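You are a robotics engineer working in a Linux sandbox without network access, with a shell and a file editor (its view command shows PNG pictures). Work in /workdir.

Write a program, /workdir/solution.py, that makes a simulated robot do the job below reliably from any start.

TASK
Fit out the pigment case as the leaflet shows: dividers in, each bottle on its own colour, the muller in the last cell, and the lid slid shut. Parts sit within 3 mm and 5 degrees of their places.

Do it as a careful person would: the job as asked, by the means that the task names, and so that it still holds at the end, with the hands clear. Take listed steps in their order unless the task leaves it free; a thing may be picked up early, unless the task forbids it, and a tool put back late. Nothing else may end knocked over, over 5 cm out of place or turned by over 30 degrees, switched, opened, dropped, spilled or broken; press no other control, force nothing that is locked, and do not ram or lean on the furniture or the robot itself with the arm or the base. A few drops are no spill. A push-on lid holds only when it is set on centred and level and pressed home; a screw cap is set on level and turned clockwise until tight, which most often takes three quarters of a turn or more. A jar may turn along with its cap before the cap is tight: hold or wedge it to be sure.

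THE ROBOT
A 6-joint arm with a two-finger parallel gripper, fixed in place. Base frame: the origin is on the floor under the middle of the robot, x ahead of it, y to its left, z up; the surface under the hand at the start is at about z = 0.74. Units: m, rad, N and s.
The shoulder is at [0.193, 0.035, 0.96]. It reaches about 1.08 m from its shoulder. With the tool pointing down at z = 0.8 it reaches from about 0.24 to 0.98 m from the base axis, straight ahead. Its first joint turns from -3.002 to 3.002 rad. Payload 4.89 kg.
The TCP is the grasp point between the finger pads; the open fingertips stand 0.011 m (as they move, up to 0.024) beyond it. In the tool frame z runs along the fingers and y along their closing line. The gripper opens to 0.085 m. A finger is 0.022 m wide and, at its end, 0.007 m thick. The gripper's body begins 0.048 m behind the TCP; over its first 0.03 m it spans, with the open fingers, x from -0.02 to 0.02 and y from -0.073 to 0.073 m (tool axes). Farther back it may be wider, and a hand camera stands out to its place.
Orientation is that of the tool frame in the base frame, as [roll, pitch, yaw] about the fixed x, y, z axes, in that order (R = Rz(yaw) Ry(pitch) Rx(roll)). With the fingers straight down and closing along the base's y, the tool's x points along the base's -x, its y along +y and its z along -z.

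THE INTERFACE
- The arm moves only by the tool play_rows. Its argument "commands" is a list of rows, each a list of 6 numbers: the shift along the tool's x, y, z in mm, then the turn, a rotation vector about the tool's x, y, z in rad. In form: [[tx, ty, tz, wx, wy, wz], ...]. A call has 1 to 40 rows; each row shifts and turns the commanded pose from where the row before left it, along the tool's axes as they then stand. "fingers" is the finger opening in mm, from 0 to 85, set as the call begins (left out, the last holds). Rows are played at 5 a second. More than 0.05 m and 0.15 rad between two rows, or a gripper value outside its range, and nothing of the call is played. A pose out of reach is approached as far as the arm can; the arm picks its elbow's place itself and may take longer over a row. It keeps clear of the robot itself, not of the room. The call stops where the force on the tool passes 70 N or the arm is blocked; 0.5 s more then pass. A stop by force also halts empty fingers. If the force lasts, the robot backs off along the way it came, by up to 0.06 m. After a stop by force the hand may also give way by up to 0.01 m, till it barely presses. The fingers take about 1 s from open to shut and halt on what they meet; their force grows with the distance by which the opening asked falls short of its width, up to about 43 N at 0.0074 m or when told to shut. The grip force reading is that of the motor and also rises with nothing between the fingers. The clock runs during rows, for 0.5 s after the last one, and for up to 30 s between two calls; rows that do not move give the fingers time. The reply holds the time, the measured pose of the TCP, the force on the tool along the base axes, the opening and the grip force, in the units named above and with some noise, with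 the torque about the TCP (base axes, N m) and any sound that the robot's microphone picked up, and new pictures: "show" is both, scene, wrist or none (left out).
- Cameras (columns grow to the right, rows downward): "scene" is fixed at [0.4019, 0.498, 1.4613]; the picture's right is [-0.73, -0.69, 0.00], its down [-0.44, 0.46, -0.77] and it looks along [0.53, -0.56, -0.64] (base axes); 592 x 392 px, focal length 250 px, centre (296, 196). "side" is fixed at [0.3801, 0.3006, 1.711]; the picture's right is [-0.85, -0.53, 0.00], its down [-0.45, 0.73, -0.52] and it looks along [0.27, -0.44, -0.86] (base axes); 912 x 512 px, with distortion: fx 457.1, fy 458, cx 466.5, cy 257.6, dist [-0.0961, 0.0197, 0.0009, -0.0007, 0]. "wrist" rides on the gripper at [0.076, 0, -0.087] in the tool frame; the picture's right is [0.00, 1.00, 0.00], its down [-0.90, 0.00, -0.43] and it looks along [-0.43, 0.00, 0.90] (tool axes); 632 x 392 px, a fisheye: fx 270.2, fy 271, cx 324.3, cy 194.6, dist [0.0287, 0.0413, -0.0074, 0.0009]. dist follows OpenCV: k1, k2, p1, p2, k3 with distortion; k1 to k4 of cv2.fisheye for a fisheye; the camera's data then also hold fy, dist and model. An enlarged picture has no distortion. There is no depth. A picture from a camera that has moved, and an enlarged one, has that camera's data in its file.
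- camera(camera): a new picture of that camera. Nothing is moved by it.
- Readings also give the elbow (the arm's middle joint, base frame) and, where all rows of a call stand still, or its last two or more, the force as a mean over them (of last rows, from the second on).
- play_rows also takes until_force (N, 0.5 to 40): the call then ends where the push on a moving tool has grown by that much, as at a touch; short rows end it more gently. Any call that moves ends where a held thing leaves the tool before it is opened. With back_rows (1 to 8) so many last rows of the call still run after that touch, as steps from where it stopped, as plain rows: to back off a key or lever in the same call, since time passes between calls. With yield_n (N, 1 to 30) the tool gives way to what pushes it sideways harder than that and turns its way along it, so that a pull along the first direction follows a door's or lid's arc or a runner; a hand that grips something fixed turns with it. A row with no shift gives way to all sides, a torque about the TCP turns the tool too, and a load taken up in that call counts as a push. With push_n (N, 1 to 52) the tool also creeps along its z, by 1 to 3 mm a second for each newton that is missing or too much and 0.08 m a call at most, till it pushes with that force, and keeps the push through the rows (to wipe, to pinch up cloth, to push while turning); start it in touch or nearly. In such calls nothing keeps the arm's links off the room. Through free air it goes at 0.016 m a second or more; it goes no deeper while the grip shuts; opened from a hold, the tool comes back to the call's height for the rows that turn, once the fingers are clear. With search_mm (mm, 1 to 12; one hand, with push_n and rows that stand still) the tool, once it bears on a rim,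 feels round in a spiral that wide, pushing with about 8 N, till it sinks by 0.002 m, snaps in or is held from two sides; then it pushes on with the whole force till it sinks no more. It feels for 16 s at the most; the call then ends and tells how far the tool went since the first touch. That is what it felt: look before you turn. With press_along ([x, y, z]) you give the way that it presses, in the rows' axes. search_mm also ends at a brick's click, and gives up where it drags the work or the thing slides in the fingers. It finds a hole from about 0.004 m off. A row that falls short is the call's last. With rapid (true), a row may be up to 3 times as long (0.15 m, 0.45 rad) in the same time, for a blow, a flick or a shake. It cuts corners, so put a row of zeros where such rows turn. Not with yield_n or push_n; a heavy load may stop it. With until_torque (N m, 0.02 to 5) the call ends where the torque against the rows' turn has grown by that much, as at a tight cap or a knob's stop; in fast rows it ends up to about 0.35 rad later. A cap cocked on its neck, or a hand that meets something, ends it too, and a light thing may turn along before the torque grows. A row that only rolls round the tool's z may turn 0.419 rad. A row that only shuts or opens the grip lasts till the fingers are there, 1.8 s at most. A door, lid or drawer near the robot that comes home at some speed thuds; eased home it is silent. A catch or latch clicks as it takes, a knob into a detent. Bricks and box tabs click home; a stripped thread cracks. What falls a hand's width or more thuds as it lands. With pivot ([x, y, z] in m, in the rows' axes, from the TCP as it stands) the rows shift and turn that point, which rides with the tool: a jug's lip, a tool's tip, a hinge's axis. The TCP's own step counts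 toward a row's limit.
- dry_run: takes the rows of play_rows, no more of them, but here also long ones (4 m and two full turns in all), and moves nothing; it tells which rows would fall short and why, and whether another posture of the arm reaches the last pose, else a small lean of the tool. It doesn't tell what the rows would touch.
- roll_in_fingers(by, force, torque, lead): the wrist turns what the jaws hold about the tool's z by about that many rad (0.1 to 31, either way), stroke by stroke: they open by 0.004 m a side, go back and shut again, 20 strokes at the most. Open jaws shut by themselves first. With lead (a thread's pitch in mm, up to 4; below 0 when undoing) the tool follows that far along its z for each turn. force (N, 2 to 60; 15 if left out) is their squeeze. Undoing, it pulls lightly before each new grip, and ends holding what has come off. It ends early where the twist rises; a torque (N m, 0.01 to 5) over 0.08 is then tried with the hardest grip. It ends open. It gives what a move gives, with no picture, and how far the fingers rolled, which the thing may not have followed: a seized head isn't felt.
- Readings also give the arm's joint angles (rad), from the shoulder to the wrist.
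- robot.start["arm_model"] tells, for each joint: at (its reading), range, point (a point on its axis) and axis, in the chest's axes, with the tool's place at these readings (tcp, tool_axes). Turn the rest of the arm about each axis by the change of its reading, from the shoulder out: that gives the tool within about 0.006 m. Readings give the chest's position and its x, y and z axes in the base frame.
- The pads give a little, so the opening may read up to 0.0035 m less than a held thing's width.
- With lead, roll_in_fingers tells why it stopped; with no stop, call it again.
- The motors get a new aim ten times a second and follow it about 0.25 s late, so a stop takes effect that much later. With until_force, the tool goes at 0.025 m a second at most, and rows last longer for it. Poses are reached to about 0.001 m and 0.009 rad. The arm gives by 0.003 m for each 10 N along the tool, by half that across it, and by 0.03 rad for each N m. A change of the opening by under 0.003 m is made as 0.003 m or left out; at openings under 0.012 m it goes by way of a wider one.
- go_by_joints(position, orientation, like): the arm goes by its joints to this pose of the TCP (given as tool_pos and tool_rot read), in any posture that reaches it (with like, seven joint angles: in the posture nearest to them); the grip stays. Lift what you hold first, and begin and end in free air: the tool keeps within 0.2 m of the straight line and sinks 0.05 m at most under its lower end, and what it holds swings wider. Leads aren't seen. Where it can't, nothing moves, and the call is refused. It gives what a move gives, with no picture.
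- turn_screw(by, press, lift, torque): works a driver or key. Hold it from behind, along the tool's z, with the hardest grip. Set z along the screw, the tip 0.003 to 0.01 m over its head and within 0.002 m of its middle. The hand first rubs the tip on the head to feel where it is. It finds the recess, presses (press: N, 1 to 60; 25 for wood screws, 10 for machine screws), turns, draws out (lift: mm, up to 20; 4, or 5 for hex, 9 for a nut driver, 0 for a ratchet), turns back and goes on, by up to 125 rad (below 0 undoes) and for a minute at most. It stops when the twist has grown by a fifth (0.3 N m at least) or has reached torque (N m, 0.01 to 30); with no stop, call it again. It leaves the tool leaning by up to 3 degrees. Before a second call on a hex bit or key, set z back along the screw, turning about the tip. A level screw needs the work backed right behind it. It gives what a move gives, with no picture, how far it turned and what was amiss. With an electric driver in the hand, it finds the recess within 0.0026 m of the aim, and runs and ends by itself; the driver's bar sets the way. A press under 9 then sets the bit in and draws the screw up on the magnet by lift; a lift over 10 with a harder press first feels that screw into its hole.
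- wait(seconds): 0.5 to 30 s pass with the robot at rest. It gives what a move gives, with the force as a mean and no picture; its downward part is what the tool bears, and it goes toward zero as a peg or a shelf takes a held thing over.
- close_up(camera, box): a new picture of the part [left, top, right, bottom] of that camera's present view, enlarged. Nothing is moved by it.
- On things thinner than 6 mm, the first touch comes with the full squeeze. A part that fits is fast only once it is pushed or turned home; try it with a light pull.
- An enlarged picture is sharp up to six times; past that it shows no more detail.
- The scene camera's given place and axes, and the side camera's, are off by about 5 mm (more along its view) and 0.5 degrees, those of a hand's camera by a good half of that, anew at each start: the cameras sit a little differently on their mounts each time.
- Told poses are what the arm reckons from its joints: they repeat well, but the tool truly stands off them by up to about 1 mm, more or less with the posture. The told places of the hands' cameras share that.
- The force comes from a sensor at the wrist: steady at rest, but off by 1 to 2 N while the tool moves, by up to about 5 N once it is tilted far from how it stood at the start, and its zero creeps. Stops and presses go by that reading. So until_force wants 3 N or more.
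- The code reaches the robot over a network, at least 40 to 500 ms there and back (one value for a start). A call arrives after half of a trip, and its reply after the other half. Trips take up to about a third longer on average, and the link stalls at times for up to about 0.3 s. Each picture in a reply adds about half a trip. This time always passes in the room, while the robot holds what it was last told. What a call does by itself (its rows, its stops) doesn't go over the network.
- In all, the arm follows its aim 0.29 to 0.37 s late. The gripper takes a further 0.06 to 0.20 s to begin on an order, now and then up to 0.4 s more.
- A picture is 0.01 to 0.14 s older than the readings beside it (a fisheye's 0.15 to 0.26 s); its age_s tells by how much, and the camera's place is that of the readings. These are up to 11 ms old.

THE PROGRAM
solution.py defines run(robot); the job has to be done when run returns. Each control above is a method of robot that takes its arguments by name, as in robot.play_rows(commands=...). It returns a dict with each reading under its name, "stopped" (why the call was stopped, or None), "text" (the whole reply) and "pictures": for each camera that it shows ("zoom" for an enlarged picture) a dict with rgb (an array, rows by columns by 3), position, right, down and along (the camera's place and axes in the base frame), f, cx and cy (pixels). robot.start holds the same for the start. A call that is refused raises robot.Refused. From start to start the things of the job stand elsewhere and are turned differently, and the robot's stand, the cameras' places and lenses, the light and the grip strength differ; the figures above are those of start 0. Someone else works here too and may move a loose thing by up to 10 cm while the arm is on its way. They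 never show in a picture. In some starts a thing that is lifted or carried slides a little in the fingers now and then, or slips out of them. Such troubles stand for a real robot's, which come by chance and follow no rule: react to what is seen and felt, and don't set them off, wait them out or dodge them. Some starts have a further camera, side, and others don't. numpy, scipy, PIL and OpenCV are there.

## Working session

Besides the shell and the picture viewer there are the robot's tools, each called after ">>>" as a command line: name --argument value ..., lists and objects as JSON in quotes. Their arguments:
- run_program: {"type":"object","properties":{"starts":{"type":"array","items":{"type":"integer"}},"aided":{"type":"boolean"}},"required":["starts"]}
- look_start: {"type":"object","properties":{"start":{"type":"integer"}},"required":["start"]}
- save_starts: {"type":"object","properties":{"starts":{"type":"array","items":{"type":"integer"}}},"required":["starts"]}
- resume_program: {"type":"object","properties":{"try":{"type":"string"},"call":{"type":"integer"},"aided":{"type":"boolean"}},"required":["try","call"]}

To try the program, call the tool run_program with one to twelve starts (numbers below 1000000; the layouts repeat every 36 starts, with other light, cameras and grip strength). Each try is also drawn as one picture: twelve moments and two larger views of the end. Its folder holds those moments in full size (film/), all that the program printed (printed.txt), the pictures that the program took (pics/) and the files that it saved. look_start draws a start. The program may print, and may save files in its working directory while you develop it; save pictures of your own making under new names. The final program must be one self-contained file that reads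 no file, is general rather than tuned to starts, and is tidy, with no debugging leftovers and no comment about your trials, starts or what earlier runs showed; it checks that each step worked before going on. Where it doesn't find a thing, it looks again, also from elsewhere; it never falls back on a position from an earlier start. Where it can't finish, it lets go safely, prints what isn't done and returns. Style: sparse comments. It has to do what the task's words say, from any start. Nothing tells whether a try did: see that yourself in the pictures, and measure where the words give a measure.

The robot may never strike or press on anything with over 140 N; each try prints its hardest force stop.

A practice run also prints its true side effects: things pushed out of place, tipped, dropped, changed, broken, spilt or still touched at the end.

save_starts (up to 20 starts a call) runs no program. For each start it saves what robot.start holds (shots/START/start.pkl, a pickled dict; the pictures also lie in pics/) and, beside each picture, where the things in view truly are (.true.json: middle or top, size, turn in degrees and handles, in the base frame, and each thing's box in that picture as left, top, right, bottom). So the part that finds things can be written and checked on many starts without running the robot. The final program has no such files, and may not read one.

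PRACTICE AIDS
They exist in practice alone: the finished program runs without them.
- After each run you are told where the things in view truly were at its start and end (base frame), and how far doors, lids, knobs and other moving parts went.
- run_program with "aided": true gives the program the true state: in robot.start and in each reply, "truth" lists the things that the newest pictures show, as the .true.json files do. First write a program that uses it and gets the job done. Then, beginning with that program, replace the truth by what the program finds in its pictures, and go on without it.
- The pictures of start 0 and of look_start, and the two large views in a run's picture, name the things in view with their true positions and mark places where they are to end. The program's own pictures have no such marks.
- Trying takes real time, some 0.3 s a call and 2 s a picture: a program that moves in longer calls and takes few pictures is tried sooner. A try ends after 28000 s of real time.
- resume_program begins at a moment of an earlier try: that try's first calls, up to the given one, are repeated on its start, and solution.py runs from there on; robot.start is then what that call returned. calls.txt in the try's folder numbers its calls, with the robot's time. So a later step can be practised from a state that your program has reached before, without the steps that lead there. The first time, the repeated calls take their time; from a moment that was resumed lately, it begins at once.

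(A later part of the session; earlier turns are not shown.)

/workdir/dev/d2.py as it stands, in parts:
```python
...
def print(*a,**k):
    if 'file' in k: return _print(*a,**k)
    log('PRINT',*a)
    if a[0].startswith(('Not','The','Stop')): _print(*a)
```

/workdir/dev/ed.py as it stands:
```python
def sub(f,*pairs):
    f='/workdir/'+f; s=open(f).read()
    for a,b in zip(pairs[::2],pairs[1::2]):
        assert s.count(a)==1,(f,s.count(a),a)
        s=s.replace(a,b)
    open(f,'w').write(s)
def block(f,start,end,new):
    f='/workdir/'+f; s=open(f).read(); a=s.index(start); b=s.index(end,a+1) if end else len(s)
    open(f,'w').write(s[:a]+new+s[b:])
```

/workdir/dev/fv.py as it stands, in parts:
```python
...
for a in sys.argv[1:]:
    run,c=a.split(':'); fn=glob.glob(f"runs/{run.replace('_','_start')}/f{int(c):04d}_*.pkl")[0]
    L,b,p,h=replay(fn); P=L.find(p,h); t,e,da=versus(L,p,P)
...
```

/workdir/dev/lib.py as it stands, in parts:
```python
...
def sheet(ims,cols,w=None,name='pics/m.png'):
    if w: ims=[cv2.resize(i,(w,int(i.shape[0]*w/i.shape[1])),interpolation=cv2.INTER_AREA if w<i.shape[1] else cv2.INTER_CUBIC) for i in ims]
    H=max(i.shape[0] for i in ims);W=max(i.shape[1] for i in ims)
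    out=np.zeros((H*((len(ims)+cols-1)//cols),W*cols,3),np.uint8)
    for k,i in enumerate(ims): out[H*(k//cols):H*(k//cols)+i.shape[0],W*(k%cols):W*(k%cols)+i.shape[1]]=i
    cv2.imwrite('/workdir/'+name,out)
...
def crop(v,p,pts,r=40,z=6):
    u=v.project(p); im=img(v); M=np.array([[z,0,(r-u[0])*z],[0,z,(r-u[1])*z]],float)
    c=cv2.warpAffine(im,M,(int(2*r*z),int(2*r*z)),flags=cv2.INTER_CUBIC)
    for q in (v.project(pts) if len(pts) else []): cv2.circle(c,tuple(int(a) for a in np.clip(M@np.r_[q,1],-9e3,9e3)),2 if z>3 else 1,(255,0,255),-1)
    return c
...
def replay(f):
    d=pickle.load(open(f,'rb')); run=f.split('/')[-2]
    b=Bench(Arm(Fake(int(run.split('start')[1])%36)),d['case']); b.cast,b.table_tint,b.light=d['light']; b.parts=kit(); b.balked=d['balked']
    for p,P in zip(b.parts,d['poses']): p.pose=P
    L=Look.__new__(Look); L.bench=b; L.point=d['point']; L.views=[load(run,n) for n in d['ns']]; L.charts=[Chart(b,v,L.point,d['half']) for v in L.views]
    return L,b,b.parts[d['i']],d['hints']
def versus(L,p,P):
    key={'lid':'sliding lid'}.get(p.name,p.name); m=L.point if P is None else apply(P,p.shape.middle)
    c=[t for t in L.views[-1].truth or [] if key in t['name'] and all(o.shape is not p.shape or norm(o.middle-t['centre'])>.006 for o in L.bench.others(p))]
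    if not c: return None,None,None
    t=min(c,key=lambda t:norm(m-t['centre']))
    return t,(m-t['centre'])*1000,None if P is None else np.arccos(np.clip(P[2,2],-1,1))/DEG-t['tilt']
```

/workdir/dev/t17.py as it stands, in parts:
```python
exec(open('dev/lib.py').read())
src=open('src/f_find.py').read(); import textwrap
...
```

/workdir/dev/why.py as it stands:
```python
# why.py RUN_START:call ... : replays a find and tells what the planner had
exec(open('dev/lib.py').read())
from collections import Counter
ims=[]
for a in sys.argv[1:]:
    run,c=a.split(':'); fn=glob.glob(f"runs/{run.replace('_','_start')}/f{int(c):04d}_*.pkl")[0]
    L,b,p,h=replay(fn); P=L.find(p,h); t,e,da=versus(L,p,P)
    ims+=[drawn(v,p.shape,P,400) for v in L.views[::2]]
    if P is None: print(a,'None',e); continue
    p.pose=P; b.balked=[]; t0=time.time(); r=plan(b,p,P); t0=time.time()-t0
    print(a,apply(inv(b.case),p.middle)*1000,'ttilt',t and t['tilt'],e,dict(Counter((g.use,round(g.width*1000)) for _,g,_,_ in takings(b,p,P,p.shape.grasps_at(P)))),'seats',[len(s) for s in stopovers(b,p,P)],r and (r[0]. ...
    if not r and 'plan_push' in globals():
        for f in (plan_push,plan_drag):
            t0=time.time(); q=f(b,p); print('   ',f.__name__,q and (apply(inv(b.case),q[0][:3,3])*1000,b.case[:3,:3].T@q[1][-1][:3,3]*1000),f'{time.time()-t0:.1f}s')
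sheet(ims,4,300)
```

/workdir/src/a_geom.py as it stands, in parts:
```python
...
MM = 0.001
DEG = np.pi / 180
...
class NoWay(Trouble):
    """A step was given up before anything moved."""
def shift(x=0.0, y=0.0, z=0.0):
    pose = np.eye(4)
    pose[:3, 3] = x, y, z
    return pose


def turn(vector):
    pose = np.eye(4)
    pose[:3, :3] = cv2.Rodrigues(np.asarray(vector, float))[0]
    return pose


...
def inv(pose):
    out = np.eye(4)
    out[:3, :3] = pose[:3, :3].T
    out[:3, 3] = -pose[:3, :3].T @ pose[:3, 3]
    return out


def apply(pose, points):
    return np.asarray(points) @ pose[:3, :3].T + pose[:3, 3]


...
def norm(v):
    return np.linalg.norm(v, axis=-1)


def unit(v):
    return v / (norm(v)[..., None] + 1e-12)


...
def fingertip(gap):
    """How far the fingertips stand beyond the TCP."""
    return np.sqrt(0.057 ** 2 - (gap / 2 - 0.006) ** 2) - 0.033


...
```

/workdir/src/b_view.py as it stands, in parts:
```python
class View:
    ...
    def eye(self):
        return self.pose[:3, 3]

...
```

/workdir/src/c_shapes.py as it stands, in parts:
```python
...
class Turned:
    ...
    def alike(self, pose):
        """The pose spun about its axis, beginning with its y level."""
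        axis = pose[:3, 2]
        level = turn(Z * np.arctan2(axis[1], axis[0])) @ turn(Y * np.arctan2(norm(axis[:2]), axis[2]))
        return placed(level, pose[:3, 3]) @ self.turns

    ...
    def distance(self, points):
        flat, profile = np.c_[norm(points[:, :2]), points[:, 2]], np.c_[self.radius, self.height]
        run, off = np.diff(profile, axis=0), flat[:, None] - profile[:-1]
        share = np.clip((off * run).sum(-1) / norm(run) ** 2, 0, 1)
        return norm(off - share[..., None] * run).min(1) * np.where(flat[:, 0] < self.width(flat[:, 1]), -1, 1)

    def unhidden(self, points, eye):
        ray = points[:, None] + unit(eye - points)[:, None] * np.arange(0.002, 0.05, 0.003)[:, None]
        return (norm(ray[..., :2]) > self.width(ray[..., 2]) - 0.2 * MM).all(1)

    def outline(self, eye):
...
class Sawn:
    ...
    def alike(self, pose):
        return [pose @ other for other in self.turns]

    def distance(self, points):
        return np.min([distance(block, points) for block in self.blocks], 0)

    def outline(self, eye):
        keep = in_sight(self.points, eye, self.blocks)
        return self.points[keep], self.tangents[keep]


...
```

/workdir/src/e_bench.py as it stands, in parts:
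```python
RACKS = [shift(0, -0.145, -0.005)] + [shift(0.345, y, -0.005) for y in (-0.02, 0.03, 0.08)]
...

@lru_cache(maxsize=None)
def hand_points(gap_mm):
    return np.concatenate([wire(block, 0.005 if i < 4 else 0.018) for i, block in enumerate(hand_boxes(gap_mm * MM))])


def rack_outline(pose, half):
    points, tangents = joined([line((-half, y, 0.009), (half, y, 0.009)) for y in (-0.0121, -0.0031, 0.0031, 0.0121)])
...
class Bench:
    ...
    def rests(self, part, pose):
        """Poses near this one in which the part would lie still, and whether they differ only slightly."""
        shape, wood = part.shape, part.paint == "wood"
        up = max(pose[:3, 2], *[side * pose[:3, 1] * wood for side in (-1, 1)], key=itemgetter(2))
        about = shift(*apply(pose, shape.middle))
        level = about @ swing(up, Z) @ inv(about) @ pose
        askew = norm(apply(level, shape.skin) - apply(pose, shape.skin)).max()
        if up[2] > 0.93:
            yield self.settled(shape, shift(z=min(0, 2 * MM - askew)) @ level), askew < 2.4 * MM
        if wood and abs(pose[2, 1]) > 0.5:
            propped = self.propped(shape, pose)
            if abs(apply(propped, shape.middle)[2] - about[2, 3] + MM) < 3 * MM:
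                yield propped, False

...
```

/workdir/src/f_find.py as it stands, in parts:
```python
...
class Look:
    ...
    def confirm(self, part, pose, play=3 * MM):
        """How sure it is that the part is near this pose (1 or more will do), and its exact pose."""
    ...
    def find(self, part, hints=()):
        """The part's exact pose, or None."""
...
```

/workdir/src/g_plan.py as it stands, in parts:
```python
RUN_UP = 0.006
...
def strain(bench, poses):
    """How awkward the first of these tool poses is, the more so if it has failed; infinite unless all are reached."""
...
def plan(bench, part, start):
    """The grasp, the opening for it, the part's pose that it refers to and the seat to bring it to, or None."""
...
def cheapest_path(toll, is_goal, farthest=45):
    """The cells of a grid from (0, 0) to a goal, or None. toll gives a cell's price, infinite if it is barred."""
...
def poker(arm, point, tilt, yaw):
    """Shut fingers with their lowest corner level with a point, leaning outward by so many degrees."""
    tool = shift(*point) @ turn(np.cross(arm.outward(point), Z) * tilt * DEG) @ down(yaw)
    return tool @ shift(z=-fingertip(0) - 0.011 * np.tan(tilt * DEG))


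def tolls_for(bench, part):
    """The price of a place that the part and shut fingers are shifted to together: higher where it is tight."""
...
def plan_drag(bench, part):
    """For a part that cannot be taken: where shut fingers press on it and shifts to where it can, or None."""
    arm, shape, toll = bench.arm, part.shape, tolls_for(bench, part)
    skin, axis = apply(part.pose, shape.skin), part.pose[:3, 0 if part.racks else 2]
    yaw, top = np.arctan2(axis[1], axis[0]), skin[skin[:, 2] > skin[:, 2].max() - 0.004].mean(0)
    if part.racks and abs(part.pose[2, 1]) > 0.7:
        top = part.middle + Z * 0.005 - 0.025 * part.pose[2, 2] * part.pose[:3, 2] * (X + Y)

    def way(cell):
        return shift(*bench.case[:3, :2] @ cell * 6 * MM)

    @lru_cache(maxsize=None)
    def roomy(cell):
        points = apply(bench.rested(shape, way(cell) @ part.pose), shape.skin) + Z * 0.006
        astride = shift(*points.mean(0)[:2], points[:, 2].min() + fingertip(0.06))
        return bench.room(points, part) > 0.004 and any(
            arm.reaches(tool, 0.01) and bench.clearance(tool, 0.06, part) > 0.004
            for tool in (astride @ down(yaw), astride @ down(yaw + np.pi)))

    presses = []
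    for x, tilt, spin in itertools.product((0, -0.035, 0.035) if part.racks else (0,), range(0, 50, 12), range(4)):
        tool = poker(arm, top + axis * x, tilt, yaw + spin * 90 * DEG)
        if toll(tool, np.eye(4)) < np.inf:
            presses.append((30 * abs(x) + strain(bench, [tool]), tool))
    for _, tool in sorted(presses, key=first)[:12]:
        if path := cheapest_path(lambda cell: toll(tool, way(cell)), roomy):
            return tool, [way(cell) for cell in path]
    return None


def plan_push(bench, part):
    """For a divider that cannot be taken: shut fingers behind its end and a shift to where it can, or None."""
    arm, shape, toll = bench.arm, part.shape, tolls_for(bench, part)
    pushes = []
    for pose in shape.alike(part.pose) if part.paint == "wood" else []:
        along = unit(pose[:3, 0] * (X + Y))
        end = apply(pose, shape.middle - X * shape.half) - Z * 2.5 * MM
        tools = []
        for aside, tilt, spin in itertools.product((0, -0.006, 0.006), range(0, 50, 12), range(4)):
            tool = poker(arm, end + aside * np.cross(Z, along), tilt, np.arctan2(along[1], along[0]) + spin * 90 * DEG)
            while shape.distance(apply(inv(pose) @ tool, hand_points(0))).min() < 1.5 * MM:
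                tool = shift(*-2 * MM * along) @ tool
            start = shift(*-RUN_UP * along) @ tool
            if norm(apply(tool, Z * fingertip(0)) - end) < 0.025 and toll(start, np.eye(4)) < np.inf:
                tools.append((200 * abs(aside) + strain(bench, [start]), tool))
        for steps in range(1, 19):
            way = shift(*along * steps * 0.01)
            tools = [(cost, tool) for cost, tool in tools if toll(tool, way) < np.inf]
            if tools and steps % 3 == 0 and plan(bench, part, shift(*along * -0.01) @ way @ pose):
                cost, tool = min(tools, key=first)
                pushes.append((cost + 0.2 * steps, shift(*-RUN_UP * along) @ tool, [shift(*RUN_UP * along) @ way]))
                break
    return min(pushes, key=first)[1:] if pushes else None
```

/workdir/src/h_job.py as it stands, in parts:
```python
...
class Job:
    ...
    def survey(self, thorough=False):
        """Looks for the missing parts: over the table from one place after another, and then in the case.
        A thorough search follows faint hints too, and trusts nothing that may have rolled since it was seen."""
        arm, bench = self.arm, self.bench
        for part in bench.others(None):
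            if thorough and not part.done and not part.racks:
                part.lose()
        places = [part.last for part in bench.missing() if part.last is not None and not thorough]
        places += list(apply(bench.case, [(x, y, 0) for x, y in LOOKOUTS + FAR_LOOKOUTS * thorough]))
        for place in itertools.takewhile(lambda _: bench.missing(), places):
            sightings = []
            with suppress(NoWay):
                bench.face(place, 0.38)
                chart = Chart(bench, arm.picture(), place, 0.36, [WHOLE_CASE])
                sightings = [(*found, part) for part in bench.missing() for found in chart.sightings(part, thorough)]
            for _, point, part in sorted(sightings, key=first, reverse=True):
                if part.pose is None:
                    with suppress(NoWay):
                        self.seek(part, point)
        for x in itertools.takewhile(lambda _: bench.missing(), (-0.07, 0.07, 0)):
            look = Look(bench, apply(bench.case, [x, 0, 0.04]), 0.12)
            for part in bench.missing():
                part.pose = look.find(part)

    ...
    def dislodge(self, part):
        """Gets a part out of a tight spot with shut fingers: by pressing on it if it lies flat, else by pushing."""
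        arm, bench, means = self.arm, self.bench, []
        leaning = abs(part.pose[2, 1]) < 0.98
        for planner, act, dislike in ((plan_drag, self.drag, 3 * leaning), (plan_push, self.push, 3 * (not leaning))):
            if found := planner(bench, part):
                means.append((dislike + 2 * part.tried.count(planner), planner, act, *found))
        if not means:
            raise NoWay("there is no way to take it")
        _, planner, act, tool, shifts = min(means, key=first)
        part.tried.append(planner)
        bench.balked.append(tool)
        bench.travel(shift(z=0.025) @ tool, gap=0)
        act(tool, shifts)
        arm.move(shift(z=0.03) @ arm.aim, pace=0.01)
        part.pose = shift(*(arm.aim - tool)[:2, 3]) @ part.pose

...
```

>>> run_program --starts '[113,118,119,120,121,122]' --aided true

```text
start 113: the program ran to its end; ended at 560 s after 238 calls; force stops 0; side effects: none; picture: runs/028_start113/film.png
truly, at the start (base frame, m): long divider middle [0.654, -0.22, 0.772], turned -90.0 degrees; short divider middle [0.879, -0.565, 0.772], turned -90.0 degrees; short divider middle [0.829, -0.565, 0.772], turned -90.0 degrees; short divider middle [0.779, -0.565, 0.772], turned -90.0 degrees; ultramarine bottle middle [0.557, 0.02, 0.761], turned -88.0 degrees; malachite bottle middle [0.869, 0.211, 0.76], turned -7.0 degrees; yellow ochre bottle middle [0.793, 0.103, 0.778], turned 131.0 degrees; cinnabar bottle middle [0.556, -0.127, 0.76], turned 103.0 degrees; vine black bottle middle [0.774, -0.043, 0.778], turned -134.0 degrees; chalk white bottle middle [0.553, -0.046, 0.76], turned 123.0 degrees; violet earth bottle middle [0.908, 0.037, 0.778], turned -150.0 degrees; stone muller middle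 [0.611, 0.137, 0.778], turned -45.0 degrees; sliding lid middle [0.679, -0.51, 0.773], turned -90.0 degrees; pigment case middle [0.799, -0.22, 0.79], turned -90.0 degrees; pigment case work board middle [0.759, -0.25, 0.752], turned -90.0 degrees
truly, at the end (base frame, m): long divider middle [0.8, -0.22, 0.777], turned -90.0 degrees; short divider middle [0.799, -0.273, 0.777], turned 180.0 degrees; short divider middle [0.8, -0.22, 0.777], turned 0.0 degrees; short divider middle [0.799, -0.167, 0.777], turned -180.0 degrees; ultramarine bottle middle [0.557, 0.02, 0.761], turned -88.0 degrees; malachite bottle middle [0.869, 0.211, 0.76], turned -7.0 degrees; yellow ochre bottle middle [0.793, 0.103, 0.778], turned 131.0 degrees; cinnabar bottle middle [0.555, -0.127, 0.76], turned 103.0 degrees; vine black bottle middle [0.774, -0.043, 0.778], turned -134.0 degrees; chalk white bottle middle [0.553, -0.046, 0.76], turned 123.0 degrees; violet earth bottle middle [0.908, 0.037, 0.778], turned -150.0 degrees; stone muller middle [0.611, 0.137, 0.778], turned -45.0 degrees; sliding lid middle [0.679, -0.51, 0.773], turned -90.0 degrees; pigment case middle [0.799, -0.22, 0.79], turned -90.0 degrees; pigment case work board middle [0.759, -0.25, 0.752], turned -90.0 degrees; pigment case leaflet middle [1.019, -0.25, 0.873], turned -90.0 degrees
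Not done: ultramarine, malachite, yellow ochre, cinnabar, vine black, chalk white, violet earth, muller, lid

start 118: the program ran to its end; ended at 1729 s after 643 calls; force stops 0; side effects: none; picture: runs/028_start118/film.png
truly, at the start (base frame, m): long divider middle [0.704, -0.12, 0.772], turned -90.0 degrees; short divider middle [0.929, -0.465, 0.772], turned -90.0 degrees; short divider middle [0.879, -0.465, 0.772], turned -90.0 degrees; short divider middle [0.829, -0.465, 0.772], turned -90.0 degrees; ultramarine bottle middle [0.6, 0.186, 0.76], turned 88.0 degrees; malachite bottle middle [0.981, 0.159, 0.771], turned -81.0 degrees; yellow ochre bottle middle [0.818, 0.311, 0.76], turned -165.0 degrees; cinnabar bottle middle [0.744, 0.217, 0.778], turned -149.0 degrees; vine black bottle middle [0.858, 0.124, 0.778], turned 103.0 degrees; chalk white bottle middle [0.943, 0.242, 0.778], turned -85.0 degrees; violet earth bottle middle [0.743, -0.107, 0.778], turned 7.0 degrees; stone muller middle [0.67, 0.066, 0.778], turned -71.0 degrees; sliding lid middle [0.729, -0.41, 0.773], turned -90.0 degrees
truly, at the end (base frame, m): long divider middle [0.85, -0.12, 0.777], turned -90.0 degrees; short divider middle [0.85, -0.172, 0.777], turned 0.0 degrees; short divider middle [0.85, -0.12, 0.777], turned -180.0 degrees; short divider middle [0.85, -0.066, 0.777], turned 0.0 degrees; ultramarine bottle middle [0.6, 0.186, 0.76], turned 88.0 degrees; malachite bottle middle [0.982, 0.159, 0.771], turned -82.0 degrees; yellow ochre bottle middle [0.818, 0.311, 0.76], turned -165.0 degrees; cinnabar bottle middle [0.744, 0.217, 0.778], turned -149.0 degrees; vine black bottle middle [0.859, 0.124, 0.778], turned 103.0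 degrees; chalk white bottle middle [0.943, 0.242, 0.778], turned -85.0 degrees; violet earth bottle middle [0.739, -0.108, 0.778], turned 6.0 degrees; stone muller middle [0.671, 0.066, 0.778], turned -71.0 degrees; sliding lid middle [0.73, -0.41, 0.773], turned -90.0 degrees; pigment case middle [0.85, -0.12, 0.79], turned -90.0 degrees; pigment case leaflet middle [1.069, -0.15, 0.873], turned -90.0 degrees; pigment case work board middle [0.81, -0.15, 0.752], turned -90.0 degrees
Not done: ultramarine, malachite, yellow ochre, cinnabar, vine black, chalk white, violet earth, muller, lid

start 119: the program ran to its end; ended at 835 s after 369 calls; force stops 0; side effects: none; picture: runs/028_start119/film.png
truly, at the start (base frame, m): long divider middle [0.413, -0.512, 0.772], turned -135.0 degrees; short divider middle [0.328, -0.915, 0.772], turned -135.0 degrees; short divider middle [0.293, -0.88, 0.772], turned -135.0 degrees; short divider middle [0.257, -0.844, 0.772], turned -135.0 degrees; ultramarine bottle middle [0.527, -0.373, 0.778], turned 69.0 degrees; malachite bottle middle [0.676, -0.322, 0.778], turned 128.0 degrees; yellow ochre bottle middle [0.745, -0.392, 0.778], turned 133.0 degrees; cinnabar bottle middle [0.6, -0.479, 0.778], turned -152.0 degrees; vine black bottle middle [0.809, -0.433, 0.778], turned 179.0 degrees; chalk white bottle middle [0.627, -0.278, 0.778], turned 30.0 degrees; violet earth bottle middle [0.738, -0.477, 0.778], turned -135.0 degrees; stone muller middle [0.675, -0.413, 0.778], turned -135.0 degrees; sliding lid middle [0.226, -0.735, 0.773], turned -135.0 degrees; pigment case work board middle [0.466, -0.607, 0.752], turned -135.0 degrees; pigment case middle [0.515, -0.614, 0.79],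 turned -135.0 degrees
truly, at the end (base frame, m): long divider middle [0.516, -0.615, 0.777], turned 45.0 degrees; short divider middle [0.48, -0.652, 0.777], turned -45.0 degrees; short divider middle [0.516, -0.614, 0.777], turned 135.0 degrees; short divider middle [0.554, -0.577, 0.777], turned -45.0 degrees; ultramarine bottle middle [0.527, -0.373, 0.778], turned 69.0 degrees; malachite bottle middle [0.676, -0.322, 0.778], turned 128.0 degrees; yellow ochre bottle middle [0.745, -0.392, 0.778], turned 133.0 degrees; cinnabar bottle middle [0.6, -0.479, 0.778], turned -152.0 degrees; vine black bottle middle [0.809, -0.433, 0.778], turned 179.0 degrees; chalk white bottle middle [0.627, -0.278, 0.778], turned 30.0 degrees; violet earth bottle middle [0.738, -0.477, 0.778], turned -135.0 degrees; stone muller middle [0.675, -0.413, 0.778], turned -135.0 degrees; sliding lid middle [0.226, -0.735, 0.773], turned -135.0 degrees; pigment case middle [0.516, -0.614, 0.79], turned -135.0 degrees; pigment case leaflet middle [0.65, -0.791, 0.873], turned -135.0 degrees; pigment case work board middle [0.466, -0.607, 0.752], turned -135.0 degrees
Not done: ultramarine, malachite, yellow ochre, cinnabar, vine black, chalk white, violet earth, muller, lid

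start 120: the program ran to its end; ended at 926 s after 391 calls; force stops 0; side effects: none; picture: runs/028_start120/film.png
truly, at the start (base frame, m): long divider middle [0.604, -0.27, 0.772], turned -90.0 degrees; short divider middle [0.829, -0.615, 0.772], turned -90.0 degrees; short divider middle [0.779, -0.615, 0.772], turned -90.0 degrees; short divider middle [0.729, -0.615, 0.772], turned -90.0 degrees; ultramarine bottle middle [0.643, -0.28, 0.778], turned -94.0 degrees; malachite bottle middle [0.881, 0.074, 0.771], turned 102.0 degrees; yellow ochre bottle middle [0.92, -0.034, 0.76], turned 124.0 degrees; cinnabar bottle middle [0.503, 0.059, 0.76], turned 47.0 degrees; vine black bottle middle [0.73, 0.048, 0.778], turned 104.0 degrees; chalk white bottle middle [0.634, 0.02, 0.778], turned 136.0 degrees; violet earth bottle middle [0.598, -0.051, 0.778], turned -14.0 degrees; stone muller middle [0.794, -0.065, 0.778], turned -136.0 degrees; sliding lid middle [0.629, -0.56, 0.773], turned -90.0 degrees
truly, at the end (base frame, m): long divider middle [0.752, -0.271, 0.777], turned 90.0 degrees; short divider middle [0.753, -0.324, 0.777], turned -180.0 degrees; short divider middle [0.752, -0.271, 0.777], turned 180.0 degrees; short divider middle [0.752, -0.218, 0.777], turned -180.0 degrees; ultramarine bottle middle [0.641, -0.281, 0.778], turned -93.0 degrees; malachite bottle middle [0.881, 0.074, 0.771], turned 102.0 degrees; yellow ochre bottle middle [0.92, -0.034, 0.76], turned 124.0 degrees; cinnabar bottle middle [0.503, 0.059, 0.76], turned 47.0 degrees; vine black bottle middle [0.731, 0.047, 0.778], turned 104.0 degrees; chalk white bottle middle [0.635, 0.019, 0.778], turned 136.0 degrees; violet earth bottle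 middle [0.599, -0.051, 0.778], turned -13.0 degrees; stone muller middle [0.796, -0.065, 0.778], turned -135.0 degrees; sliding lid middle [0.633, -0.561, 0.773], turned -90.0 degrees; pigment case middle [0.752, -0.271, 0.79], turned -90.0 degrees; pigment case leaflet middle [0.969, -0.3, 0.873], turned -90.0 degrees; pigment case work board middle [0.712, -0.301, 0.752], turned -90.0 degrees
Not done: ultramarine, malachite, yellow ochre, cinnabar, vine black, chalk white, violet earth, muller, lid

start 121: the program ran to its end; ended at 2458 s after 841 calls; force stops 0; side effects: none; picture: runs/028_start121/film.png
truly, at the start (base frame, m): long divider middle [0.704, -0.17, 0.772], turned -90.0 degrees; short divider middle [0.929, -0.515, 0.772], turned -90.0 degrees; short divider middle [0.879, -0.515, 0.772], turned -90.0 degrees; short divider middle [0.829, -0.515, 0.772], turned -90.0 degrees; ultramarine bottle middle [0.727, 0.004, 0.778], turned 122.0 degrees; malachite bottle middle [0.909, 0.01, 0.778], turned -90.0 degrees; yellow ochre bottle middle [0.792, 0.248, 0.761], turned -175.0 degrees; cinnabar bottle middle [0.747, 0.083, 0.778], turned -139.0 degrees; vine black bottle middle [0.91, 0.222, 0.771], turned -113.0 degrees; chalk white bottle middle [0.704, 0.173, 0.778], turned -18.0 degrees; violet earth bottle middle [0.89, 0.12, 0.778], turned -166.0 degrees; stone muller middle [0.834, 0.006, 0.778], turned -40.0 degrees; sliding lid middle [0.729, -0.46, 0.773], turned -90.0 degrees
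truly, at the end (base frame, m): long divider middle [0.863, -0.17, 0.777], turned 90.0 degrees; short divider middle [0.655, -0.173, 0.742], turned -90.0 degrees; short divider middle [0.863, -0.17, 0.777], turned -180.0 degrees; short divider middle [0.863, -0.117, 0.777], turned -180.0 degrees; ultramarine bottle middle [0.739, 0.004, 0.778], turned 122.0 degrees; malachite bottle middle [0.921, 0.012, 0.778], turned -90.0 degrees; yellow ochre bottle middle [0.792, 0.248, 0.761], turned -175.0 degrees; cinnabar bottle middle [0.758, 0.084, 0.778], turned -139.0 degrees; vine black bottle middle [0.914, 0.223, 0.771], turned -103.0 degrees; chalk white bottle middle [0.715, 0.173, 0.778], turned -18.0 degrees; violet earth bottle middle [0.901, 0.122, 0.778], turned -166.0 degrees; stone muller middle [0.846, 0.016, 0.778], turned -42.0 degrees; sliding lid middle [0.743, -0.459, 0.773], turned -90.0 degrees; pigment case work board middle [0.823, -0.199, 0.752], turned -90.0 degrees; pigment case middle [0.863, -0.17, 0.79], turned -90.0 degrees; pigment case leaflet middle [1.069, -0.199, 0.873], turned -90.0 degrees
Not done: short divider, ultramarine, malachite, yellow ochre, cinnabar, vine black, chalk white, violet earth, muller, lid

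start 122: the program ran to its end; ended at 1496 s after 598 calls; force stops 0; side effects: none; picture: runs/028_start122/film.png
truly, at the start (base frame, m): long divider middle [0.704, -0.27, 0.772], turned -90.0 degrees; short divider middle [0.929, -0.615, 0.772], turned -90.0 degrees; short divider middle [0.879, -0.615, 0.772], turned -90.0 degrees; short divider middle [0.829, -0.615, 0.772], turned -90.0 degrees; ultramarine bottle middle [0.686, -0.094, 0.778], turned 155.0 degrees; malachite bottle middle [0.807, 0.089, 0.778], turned -178.0 degrees; yellow ochre bottle middle [0.609, 0.071, 0.761], turned 93.0 degrees; cinnabar bottle middle [0.596, -0.179, 0.76], turned -98.0 degrees; vine black bottle middle [0.881, 0.042, 0.778], turned 163.0 degrees; chalk white bottle middle [0.77, -0.092, 0.778], turned 37.0 degrees; violet earth bottle middle [0.882, -0.03, 0.778], turned 98.0 degrees; stone muller middle [0.782, -0.018, 0.778], turned -113.0 degrees; sliding lid middle [0.729, -0.56, 0.773], turned -90.0 degrees
truly, at the end (base frame, m): long divider middle [0.759, -0.29, 0.754], turned -92.0 degrees; short divider middle [0.851, -0.323, 0.777], turned 0.0 degrees; short divider middle [0.851, -0.27, 0.777], turned 180.0 degrees; short divider middle [0.851, -0.217, 0.777], turned -180.0 degrees; ultramarine bottle middle [0.687, -0.094, 0.778], turned 155.0 degrees; malachite bottle middle [0.808, 0.089, 0.778], turned -178.0 degrees; yellow ochre bottle middle [0.609, 0.071, 0.761], turned 93.0 degrees; cinnabar bottle middle [0.596, -0.179, 0.76], turned -98.0 degrees; vine black bottle middle [0.882, 0.042, 0.778], turned 163.0 degrees; chalk white bottle middle [0.771, -0.092, 0.778], turned 37.0 degrees; violet earth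 bottle middle [0.883, -0.03, 0.778], turned 98.0 degrees; stone muller middle [0.783, -0.018, 0.778], turned -113.0 degrees; sliding lid middle [0.73, -0.56, 0.773], turned -90.0 degrees; pigment case middle [0.851, -0.27, 0.79], turned -90.0 degrees; pigment case leaflet middle [1.069, -0.3, 0.873], turned -90.0 degrees; pigment case work board middle [0.81, -0.3, 0.752], turned -90.0 degrees
Not done: long divider, ultramarine, malachite, yellow ochre, cinnabar, vine black, chalk white, violet earth, muller, lid
```

```bash
cd /workdir && W=700 python3 dev/br.py 028 | sed 's/"hing left the tool"@[0-9]* //; s/"earth, muller, lid"//'
```

```text
== 028_start113
@132 short divider 9 F(322,9,2 t64) w33>-17,-71,46 "the grip missed"@146 F(324,9,9 t0) w5>0,0,0 OK F(345,80,12 t0) w5>0,-145,-5 
@184 short divider 6 F(339,71,21 t0) w5>0,-145,-5 F(-1,-142,12 t12 !e3/t0@212) w5>53,0,0 "s not where it was"@214 F(-0,-142,12 t9 !e3/t0@220) w5>53,0,0 OK @238
plain recoveries 0
== 028_start118
@89 long divider 10 F(2,-71,14 t129) push(66,-0,0) F(52,-72,10 t136) w32>17,-64,98 "the grip missed"@115 F(51,-69,8 t152) push(-96,-0,-0) F(18,-74,3 t119) drag(102,-168,-0) F(17,-74,4 t128) push(36,0,0) F(37,-74,3 t120) w32>-17,-64,98 "s not where it was"@158 F(37,-73,3 t129) w30>-17,-64,98 "the grip missed"@171 F(36,-74,7 t178) w5>-17,-64,98 
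@186 long divider 6 F(46,-76,5 t128) w32>-17,-64,98 "the grip missed"@200 F(46,-80,6 t135) w5>-17,-64,98 F(-1,-54,95 t90) w34>-117,17,98 F(-60,-0,49 t90) w34>115,17,98 F(79,4,47 t90) w34>-17,-64,98 F(-0,-54,95 t90) w5>0,-145,-5 F(1,-144,12 t0) w5>0,0,0 OK F(345,-21,12 t0) w5>-53,0,0 
@354 short divider 9 F(315,-46,1 t112) push(96,-1,0) F(321,-49,-6 t90) drag(-78,36,0) F(250,-46,-2 t90 !e5/t90@384) drag(-6,30,0) F(245,-19,-6 t90) w34>17,-71,46 F(0,-67,46 t90) w5>0,-145,-5 F(0,-144,13 t13 !e2/t0@440) w5>-53,0,0 OK F(345,29,12 t0) w5>0,0,0 
@473 short divider 16 F(246,16,-6 t90) w34>122,17,46 F(118,0,47 t90) w5>0,-145,-5 F(-2,-145,12 t0) w5>0,0,0 F(0,-0,17 t0) OK F(345,79,12 t0) w5>0,-145,-5 
@559 short divider 18 F(238,8,-6 t90) w34>-17,-71,46 "hing left the tool"@573 F(250,-8,-6 t90) w34>-17,-71,46 F(-0,-67,46 t90) w5>0,-145,-5 F(-0,-143,12 t11 !e2/t0@624) w5>53,0,0 OK @643
plain recoveries 0
== 028_start119
@85 long divider 7 F(-1,-118,1 t112) w33>-117,17,98 "the grip missed"@99 F(3,-115,9 t179) w5>-17,-64,98 
@114 long divider 13 F(-25,-139,6 t90) w34>17,-64,98 F(-0,-59,73 t90) w5>0,-145,-5 F(-0,-145,12 t0) w5>0,0,0 OK F(345,-22,12 t0) w5>-53,0,0 
@213 short divider 9 F(344,-22,21 t0) w5>-53,0,0 OK F(345,29,12 t0) w5>0,0,0 
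@253 short divider 16 F(227,4,-6 t90) w34>-17,-71,46 F(-0,-68,46 t90) w5>0,-145,-5 F(1,-142,12 t13 !e2/t0@304) w5>0,0,0 "s not where it was"@306 F(1,-143,12 t10 !e2/t0@312) w5>0,0,0 OK F(345,78,12 t0) w5>53,0,0 
@344 short divider 7 F(339,71,21 t0) w5>53,0,0 OK @369
plain recoveries 0
== 028_start120
@87 long divider 12 F(-28,-178,2 t99) w34>17,-64,98 
@103 long divider 18 F(-39,-98,49 t95) w34>-17,-64,98 F(0,-56,97 t89) w5>0,-145,-5 F(-0,-145,12 t0) w5>0,0,0 OK F(345,-20,12 t0) w5>-53,0,0 
@181 short divider 7 F(342,-20,12 t0) w5>-53,0,0 OK F(344,30,12 t0) w5>0,0,0 
@219 short divider 18 F(194,-2,-6 t90) w34>-17,-71,46 F(-0,-68,46 t90) w5>0,-145,-5 F(0,-144,13 t11 !e1/t0@266) w5>0,0,0 OK F(345,80,12 t0) w5>0,-145,-5 
@298 short divider 12 F(287,20,1 t102) w34>-17,-71,46 F(-1,-67,46 t90) w5>0,-145,-5 F(0,-137,12 t21 !e7/t0@349) w5>53,0,0 OK @391
plain recoveries 0
== 028_start121
@85 long divider 14 F(2,-9,81 t27 !e7/t3@92) w5>0,0,0 
@101 long divider 8 F(-12,-25,46 t63) w34>17,-64,98 "the grip missed"@115 F(-10,-28,46 t66) w32>17,-64,98 "the grip missed"@128 F- F- F(-482,-61,51 t144 !e480/t32@148) w5>-17,-64,98 "s not where it was"@150 F- F- F- F- F- F- F- F- F- F- F(4,-24,57 t71 !e11/t32@229) w34>17,-64,98 "s not where it was"@231 F(-13,-38,62 t148 !e12/t32@237) w5>-17,-64,98 "it does not go in"@297 F(-24,-188,1 t90) w34>-17,-64,98 F(-0,-55,74 t90) w34>-117,17,98 F(-104,1,87 t93 !e3/t90@350) w5>0,-145,-5 "s not where it was"@352 F(-106,1,87 t90) w5>0,-145,-5 F(-1,-137,13 t17 !e4/t0@379) w5>0,0,0 OK F(344,-21,12 t0) w5>-53,0,0 
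@411 short divider 9 F(316,-45,3 t73 !e2/t63@418) push(66,-5,-0) F(331,-52,-6 t90) drag(-90,30,-0) F(254,-45,-6 t90) drag(-12,24,0) F(249,-41,-6 t90) w34>-17,-71,46 F(-1,-68,46 t90) w5>0,-145,-5 F(-0,-143,12 t10 !e3/t0@494) w5>-53,0,0 OK F(343,29,12 t0) w5>0,-145,-5 
@525 short divider 12 F(310,8,2 t66) w33>-17,-71,46 "the grip missed"@539 F(311,6,9 t0) w5>0,0,0 OK F(344,79,12 t0) w5>0,-145,-5 F(0,-144,13 t14 !e2/t0@591) w5>53,0,0 
@600 short divider 4 F(3,-169,1 t114) w34>-17,-71,46 "the grip missed"@614 F(3,-175,-4 t113 !e2/t90@620) w34>17,-71,46 "the grip missed"@627 F(4,-166,-2 t104 !e3/t90@633) w34>17,-71,46 "the grip missed"@640 F(3,-179,-6 t90) drag(0,-30,-0) F(-16,-141,6 t90 !e54/t115@657) w34>-17,-71,46 "s not where it was"@660 F(3,-194,-11 t116) drag(0,-42,-0) F(4,-194,-11 t116) drag(0,-42,-0) F(3,-195,-11 t116) drag(0,-42,-0) F(3,-195,-12 t117) drag(0,-42,-0) F(4,-195,-12 t116) drag(0,-42,-0) F(4,-196,-9 t120) drag(0,-42,-0) F(3,-196,-11 t116) drag(0,-42,-0) F(4,-198,-9 t120) drag(0,-42,-0) F(3,-196,-11 t115) drag(0,-42,-0) F(3,-197,-11 t115) drag(0,-42,-0) F(4,-196,-12 t115) drag(0, ... 57/t90@838) w34>17,-71,46 "s not where it was"@840 FAIL @841
plain recoveries 0
== 028_start122
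@111 long divider 12 F(2,-81,-6 t90 !e4/t105@118) drag(84,-114,-0) F(13,-82,-1 t107) push(36,0,-0) F(23,-87,-6 t90) w34>-17,-64,98 "the grip missed"@149 F(20,-90,-6 t90) " no way to take it"@155 F(20,-90,-6 t90) " no way to take it"@161 F(20,-90,-6 t90) " no way to take it"@167 F(20,-90,-6 t90) " no way to take it"@173 F(20,-90,-6 t90) " no way to take it"@179 F(20,-90,-6 t90) " no way to take it"@185 F(20,-90,-6 t90) " no way to take it"@191 F(20,-90,-6 t90) " no way to take it"@197 F(20,-90,-6 t90) " no way to take it"@203 F(20,-90,-6 t90) " no way to take it"@209 F(20,-90,-6 t90) " no way to take it"@215 F(20,-90,-6 t90) " no way to take it"@221 F(20,-90,-6 t90) " ... 63 F(20,-90,-6 t90) " no way to take it"@269 FAIL F(345,-20,12 t0) w5>0,-145,-5 
@284 short divider 20 F(259,-77,7 t90) w34>-124,17,46 F(-120,-1,46 t90) w5>0,-145,-5 F- F- F- F- F- F- F- F(0,-146,12 t0) w5>-53,0,0 OK F(344,29,12 t0) w5>0,-145,-5 F(-1,-145,12 t0) w5>0,0,0 
@448 short divider 19 F(-7,-95,46 t62) w5>0,0,0 "it does not go in"@507 F(-4,-146,12 t0) w5>0,0,0 OK F(344,78,12 t0) w5>285,80,-5 F(287,80,12 t3) w5>0,-145,-5 F(1,-146,12 t0) w5>53,0,0 @598
plain recoveries 0
```

```bash
cd /workdir && grep FIND runs/028_start122/log.txt | grep None | head -2; cat > /tmp/v.py <<'EOF'
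exec(open('dev/lib.py').read())
ims=[]
for a in sys.argv[1:]:
    run,c=a.split(':'); fn=glob.glob(f"runs/{run.replace('_','_start')}/f{int(c):04d}_*.pkl")[0]
    L,b,p,h=replay(fn)
    tl=lambda P:round(np.arccos(min(1,P[2,2]))/DEG)
    r=L.confirm(p,h[0]); print(a,'unhidden',round(r[0],2),L.note,tl(r[1]),versus(L,p,r[1])[1])
    P=L.find(p,h); r=L.confirm(p,h[0]); print('    hidden',round(r[0],2),L.note,tl(r[1]),versus(L,p,r[1])[1], 'found',P is not None and (tl(P),round(L.confirm(p,P)[0],2),L.note))
    P=h[0] if P is None else P
    ims+=[crop(v,apply(P,p.shape.middle),apply(P,p.shape.outline(apply(inv(P),v.eye))[0]),170,1.5) for v in L.views]
sheet(ims,3)
EOF
python3 /tmp/v.py 028_113:212 028_120:349 028_119:304
```

```text
[64] FIND yellow ochre None 3.2s
[70] FIND yellow ochre None 2.8s
028_113:212 unhidden 1.36 (0.92, 0.83) 0 [ 0.   -0.4  -0.04]
    hidden 1.52 (0.95, 0.95) 12 [ 3.23 -0.32  0.51] found (12, np.float64(0.0), (0.95, 0.95))
028_120:349 unhidden 1.46 (0.99, 0.88) 0 [ 0.14  1.07 -0.09]
    hidden 0.0 (0.95, 0.9) 12 [ 4.09  0.75 -0.82] found (21, np.float64(1.45), (0.95, 0.89))
028_119:304 unhidden 1.49 (0.99, 0.91) 0 [-0.29  0.43  0.37]
    hidden 1.44 (0.97, 0.88) 0 [-0.44  0.46  0.37] found (13, np.float64(1.52), (0.95, 0.95))
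```

View /workdir/pics/m.png

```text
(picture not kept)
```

```bash
cd /workdir && cat > /tmp/e.py <<'EOF'
exec(open('dev/ed.py').read())
sub('src/e_bench.py','''        up = max(pose[:3, 2], *[side * pose[:3, 1] * wood for side in (-1, 1)], key=itemgetter(2))
        about = shift(*apply(pose, shape.middle))
''','''        for rack in self.case @ RACKS if wood else []:
            off = inv(rack) @ pose
            top = apply(off, Z * 0.034 * (off[2, 2] > 0))
            if abs(off[0, 0]) > 0.997 and abs(top[0]) < 0.04 and norm(top[1:] - (0, 0.034)) < 3 * MM:
                yield rack @ (shift(top[0]) if off[2, 2] > 0 else shift(top[0], 0, 0.034) @ turn(X * np.pi)), True
        up = max(pose[:3, 2], *[pose[:3, :3] @ side * wood for side in (Y, -Y, -Z)], key=itemgetter(2))
        about = shift(*apply(pose, shape.middle))
''')
block('src/g_plan.py','def plan_push',None,'''def pushers(bench, part, point, along, toll):
    """Shut fingers just behind a point of the part, with how awkward each is."""
    for aside, tilt, spin in itertools.product((0, -0.006, 0.006), range(0, 50, 12), range(4)):
        yaw = np.arctan2(along[1], along[0]) + spin * 90 * DEG
        tool = poker(bench.arm, point + aside * np.cross(Z, along), tilt, yaw)
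        while part.shape.distance(apply(inv(part.pose) @ tool, hand_points(0))).min() < 1.5 * MM:
            tool = shift(*-2 * MM * along) @ tool
        start = shift(*-RUN_UP * along) @ tool
        if norm(apply(tool, Z * fingertip(0)) - point) < 0.025 and toll(start, np.eye(4)) < np.inf:
            yield 200 * abs(aside) + strain(bench, [start]), tool


def plan_push(bench, part):
    """For a divider that cannot be taken: shut fingers behind it, and a shift along its length to where
    it can, or else across it off what it leans on. None if there is neither."""
    shape, toll, pushes = part.shape, tolls_for(bench, part), []
    for pose in shape.alike(part.pose):
        along = unit(pose[:3, 0] * (X + Y))
        tools = list(pushers(bench, part, apply(pose, shape.middle - X * shape.half) - Z * MM, along, toll))
        for steps in range(1, 19):
            tools = [(cost, tool) for cost, tool in tools if toll(tool, shift(*along * steps * 0.01)) < np.inf]
            if tools and steps % 3 == 0 and plan(bench, part, shift(*along * (steps - 1) * 0.01) @ pose):
                pushes += [(cost + 0.2 * steps, tool, along * steps * 0.01) for cost, tool in tools]
                break
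    uphill = part.pose[:3, 2] * np.sign(part.pose[2, 2])
    along = -unit(uphill * (X + Y))
    for x in (0, -0.02, 0.02) if 0.2 < uphill[2] < 0.9 else []:
        for cost, tool in pushers(bench, part, part.middle + x * part.pose[:3, 0] + uphill * 0.017, along, toll):
            if all(toll(tool, shift(*along * length)) < np.inf for length in (0.01, 0.02)):
                pushes.append((cost + 5 + 20 * abs(x), tool, along * 0.02))
    if not pushes:
        return None
    _, tool, way = min(pushes, key=first)
    return shift(*-RUN_UP * unit(way)) @ tool, [shift(*way + RUN_UP * unit(way))]
''')
sub('src/g_plan.py','''    for _, tool in sorted(presses, key=first)[:12]:
        if path := cheapest_path(lambda cell: toll(tool, way(cell)), roomy):
''','''    for is_goal, (_, tool) in itertools.product((roomy, takeable), sorted(presses, key=first)[:12]):
        if path := cheapest_path(lambda cell: toll(tool, way(cell)), is_goal):
''','''    presses = []
''','''    @lru_cache(maxsize=None)
    def takeable(cell):
        return cell[0] % 5 == cell[1] % 2 == 0 and np.hypot(*cell) < 12 and plan(bench, part, way(cell) @ part.pose)

    presses = []
''')
sub('src/h_job.py','''        arm, bench, means = self.arm, self.bench, []
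        leaning = abs(part.pose[2, 1]) < 0.98
        for planner, act, dislike in ((plan_drag, self.drag, 3 * leaning), (plan_push, self.push, 3 * (not leaning))):
            if found := planner(bench, part):
                means.append((dislike + 2 * part.tried.count(planner), planner, act, *found))
        if not means:
            raise NoWay("there is no way to take it")
        _, planner, act, tool, shifts = min(means, key=first)
''','''        arm, bench = self.arm, self.bench
        means = [(3 * (abs(part.pose[2, 1]) < 0.98), plan_drag, self.drag)]
        means += [(2, plan_push, self.push)] * (part.paint == "wood")
        for _, planner, act in sorted(means, key=lambda each: each[0] + 0.7 * part.tried.count(each[1])):
            if found := planner(bench, part):
                break
        else:
            raise NoWay("there is no way to take it")
        tool, shifts = found
''')
EOF
python3 /tmp/e.py; grep FIND runs/028_start122/log.txt | grep "divider None" | head -1;  python3 /tmp/v.py 028_113:212 028_120:349 028_119:304 | grep found; python3 dev/why.py 028_122:155 028_121:666 028_122:118 028_121:620 028_118:96 028_121:134 | cut -c1-220
```

```text
[332] FIND short divider None 2.3s
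    hidden 1.52 (0.95, 0.95) 0 [-0.06 -0.39 -0.04] found (0, np.float64(1.52), (0.95, 0.95))
    hidden 1.45 (0.93, 0.9) 0 [-1.22  1.2  -0.09] found (0, np.float64(1.46), (0.93, 0.91))
    hidden 1.44 (0.97, 0.88) 0 [-0.44  0.46  0.37] found (0, np.float64(1.45), (0.97, 0.89))
028_122:155 [ 20.14 -90.29  -5.5 ] ttilt 90 [0.27 0.4  0.85] {} seats [1, 4, 10] None 1.3s
    plan_push (array([-102.8 ,  -86.33,   17.18]), array([35.98, -1.16, -0.  ])) 2.2s
    plan_drag (array([ 20.14, -90.29,  23.18]), array([30.,  0.,  0.])) 5.3s
028_121:666 [   3.25 -194.33  -11.24] ttilt 115 [-0.11  0.59 -0.92] {} seats [1, 1, 1, 1, 0, 4, 12] None 1.3s
    plan_push (array([  -0.02, -184.3 ,   22.39]), array([  0.27, -26.  ,  -0.  ])) 18.4s
    plan_drag (array([   3.35, -204.24,   17.44]), array([  0., -42.,  -0.])) 0.5s
028_122:118 [  2.39 -81.33  -5.5 ] ttilt 105 [ 1.23  0.14 -4.15] {} seats [1, 4, 10] None 1.5s
    plan_push (array([-126.81,  -98.48,   19.13]), array([66.  , -0.52, -0.  ])) 5.3s
    plan_drag (array([  0.46, -86.38,  24.95]), array([  84., -114.,   -0.])) 2.0s
028_121:620 [   3.04 -175.19   -3.54] ttilt 90 [ 1.03 -1.35  1.78] {('fit', 34): 66} seats [1, 1, 1, 1, 0, 4, 12] ('fit', 34, array([  0.  , -70.82,  45.6 ])) 2.3s
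028_118:96 [  2.5  -71.33  13.89] ttilt 137 [2.37 0.99 2.29] {('lay', 32): 4, ('lay', 30): 6} seats [1, 4, 12] None 1.2s
    plan_push (array([-126.72,  -82.94,   39.01]), array([66.  , -0.01,  0.  ])) 6.3s
    plan_drag None 0.1s
028_121:134 None [ 7.51  8.54 -5.08]
```

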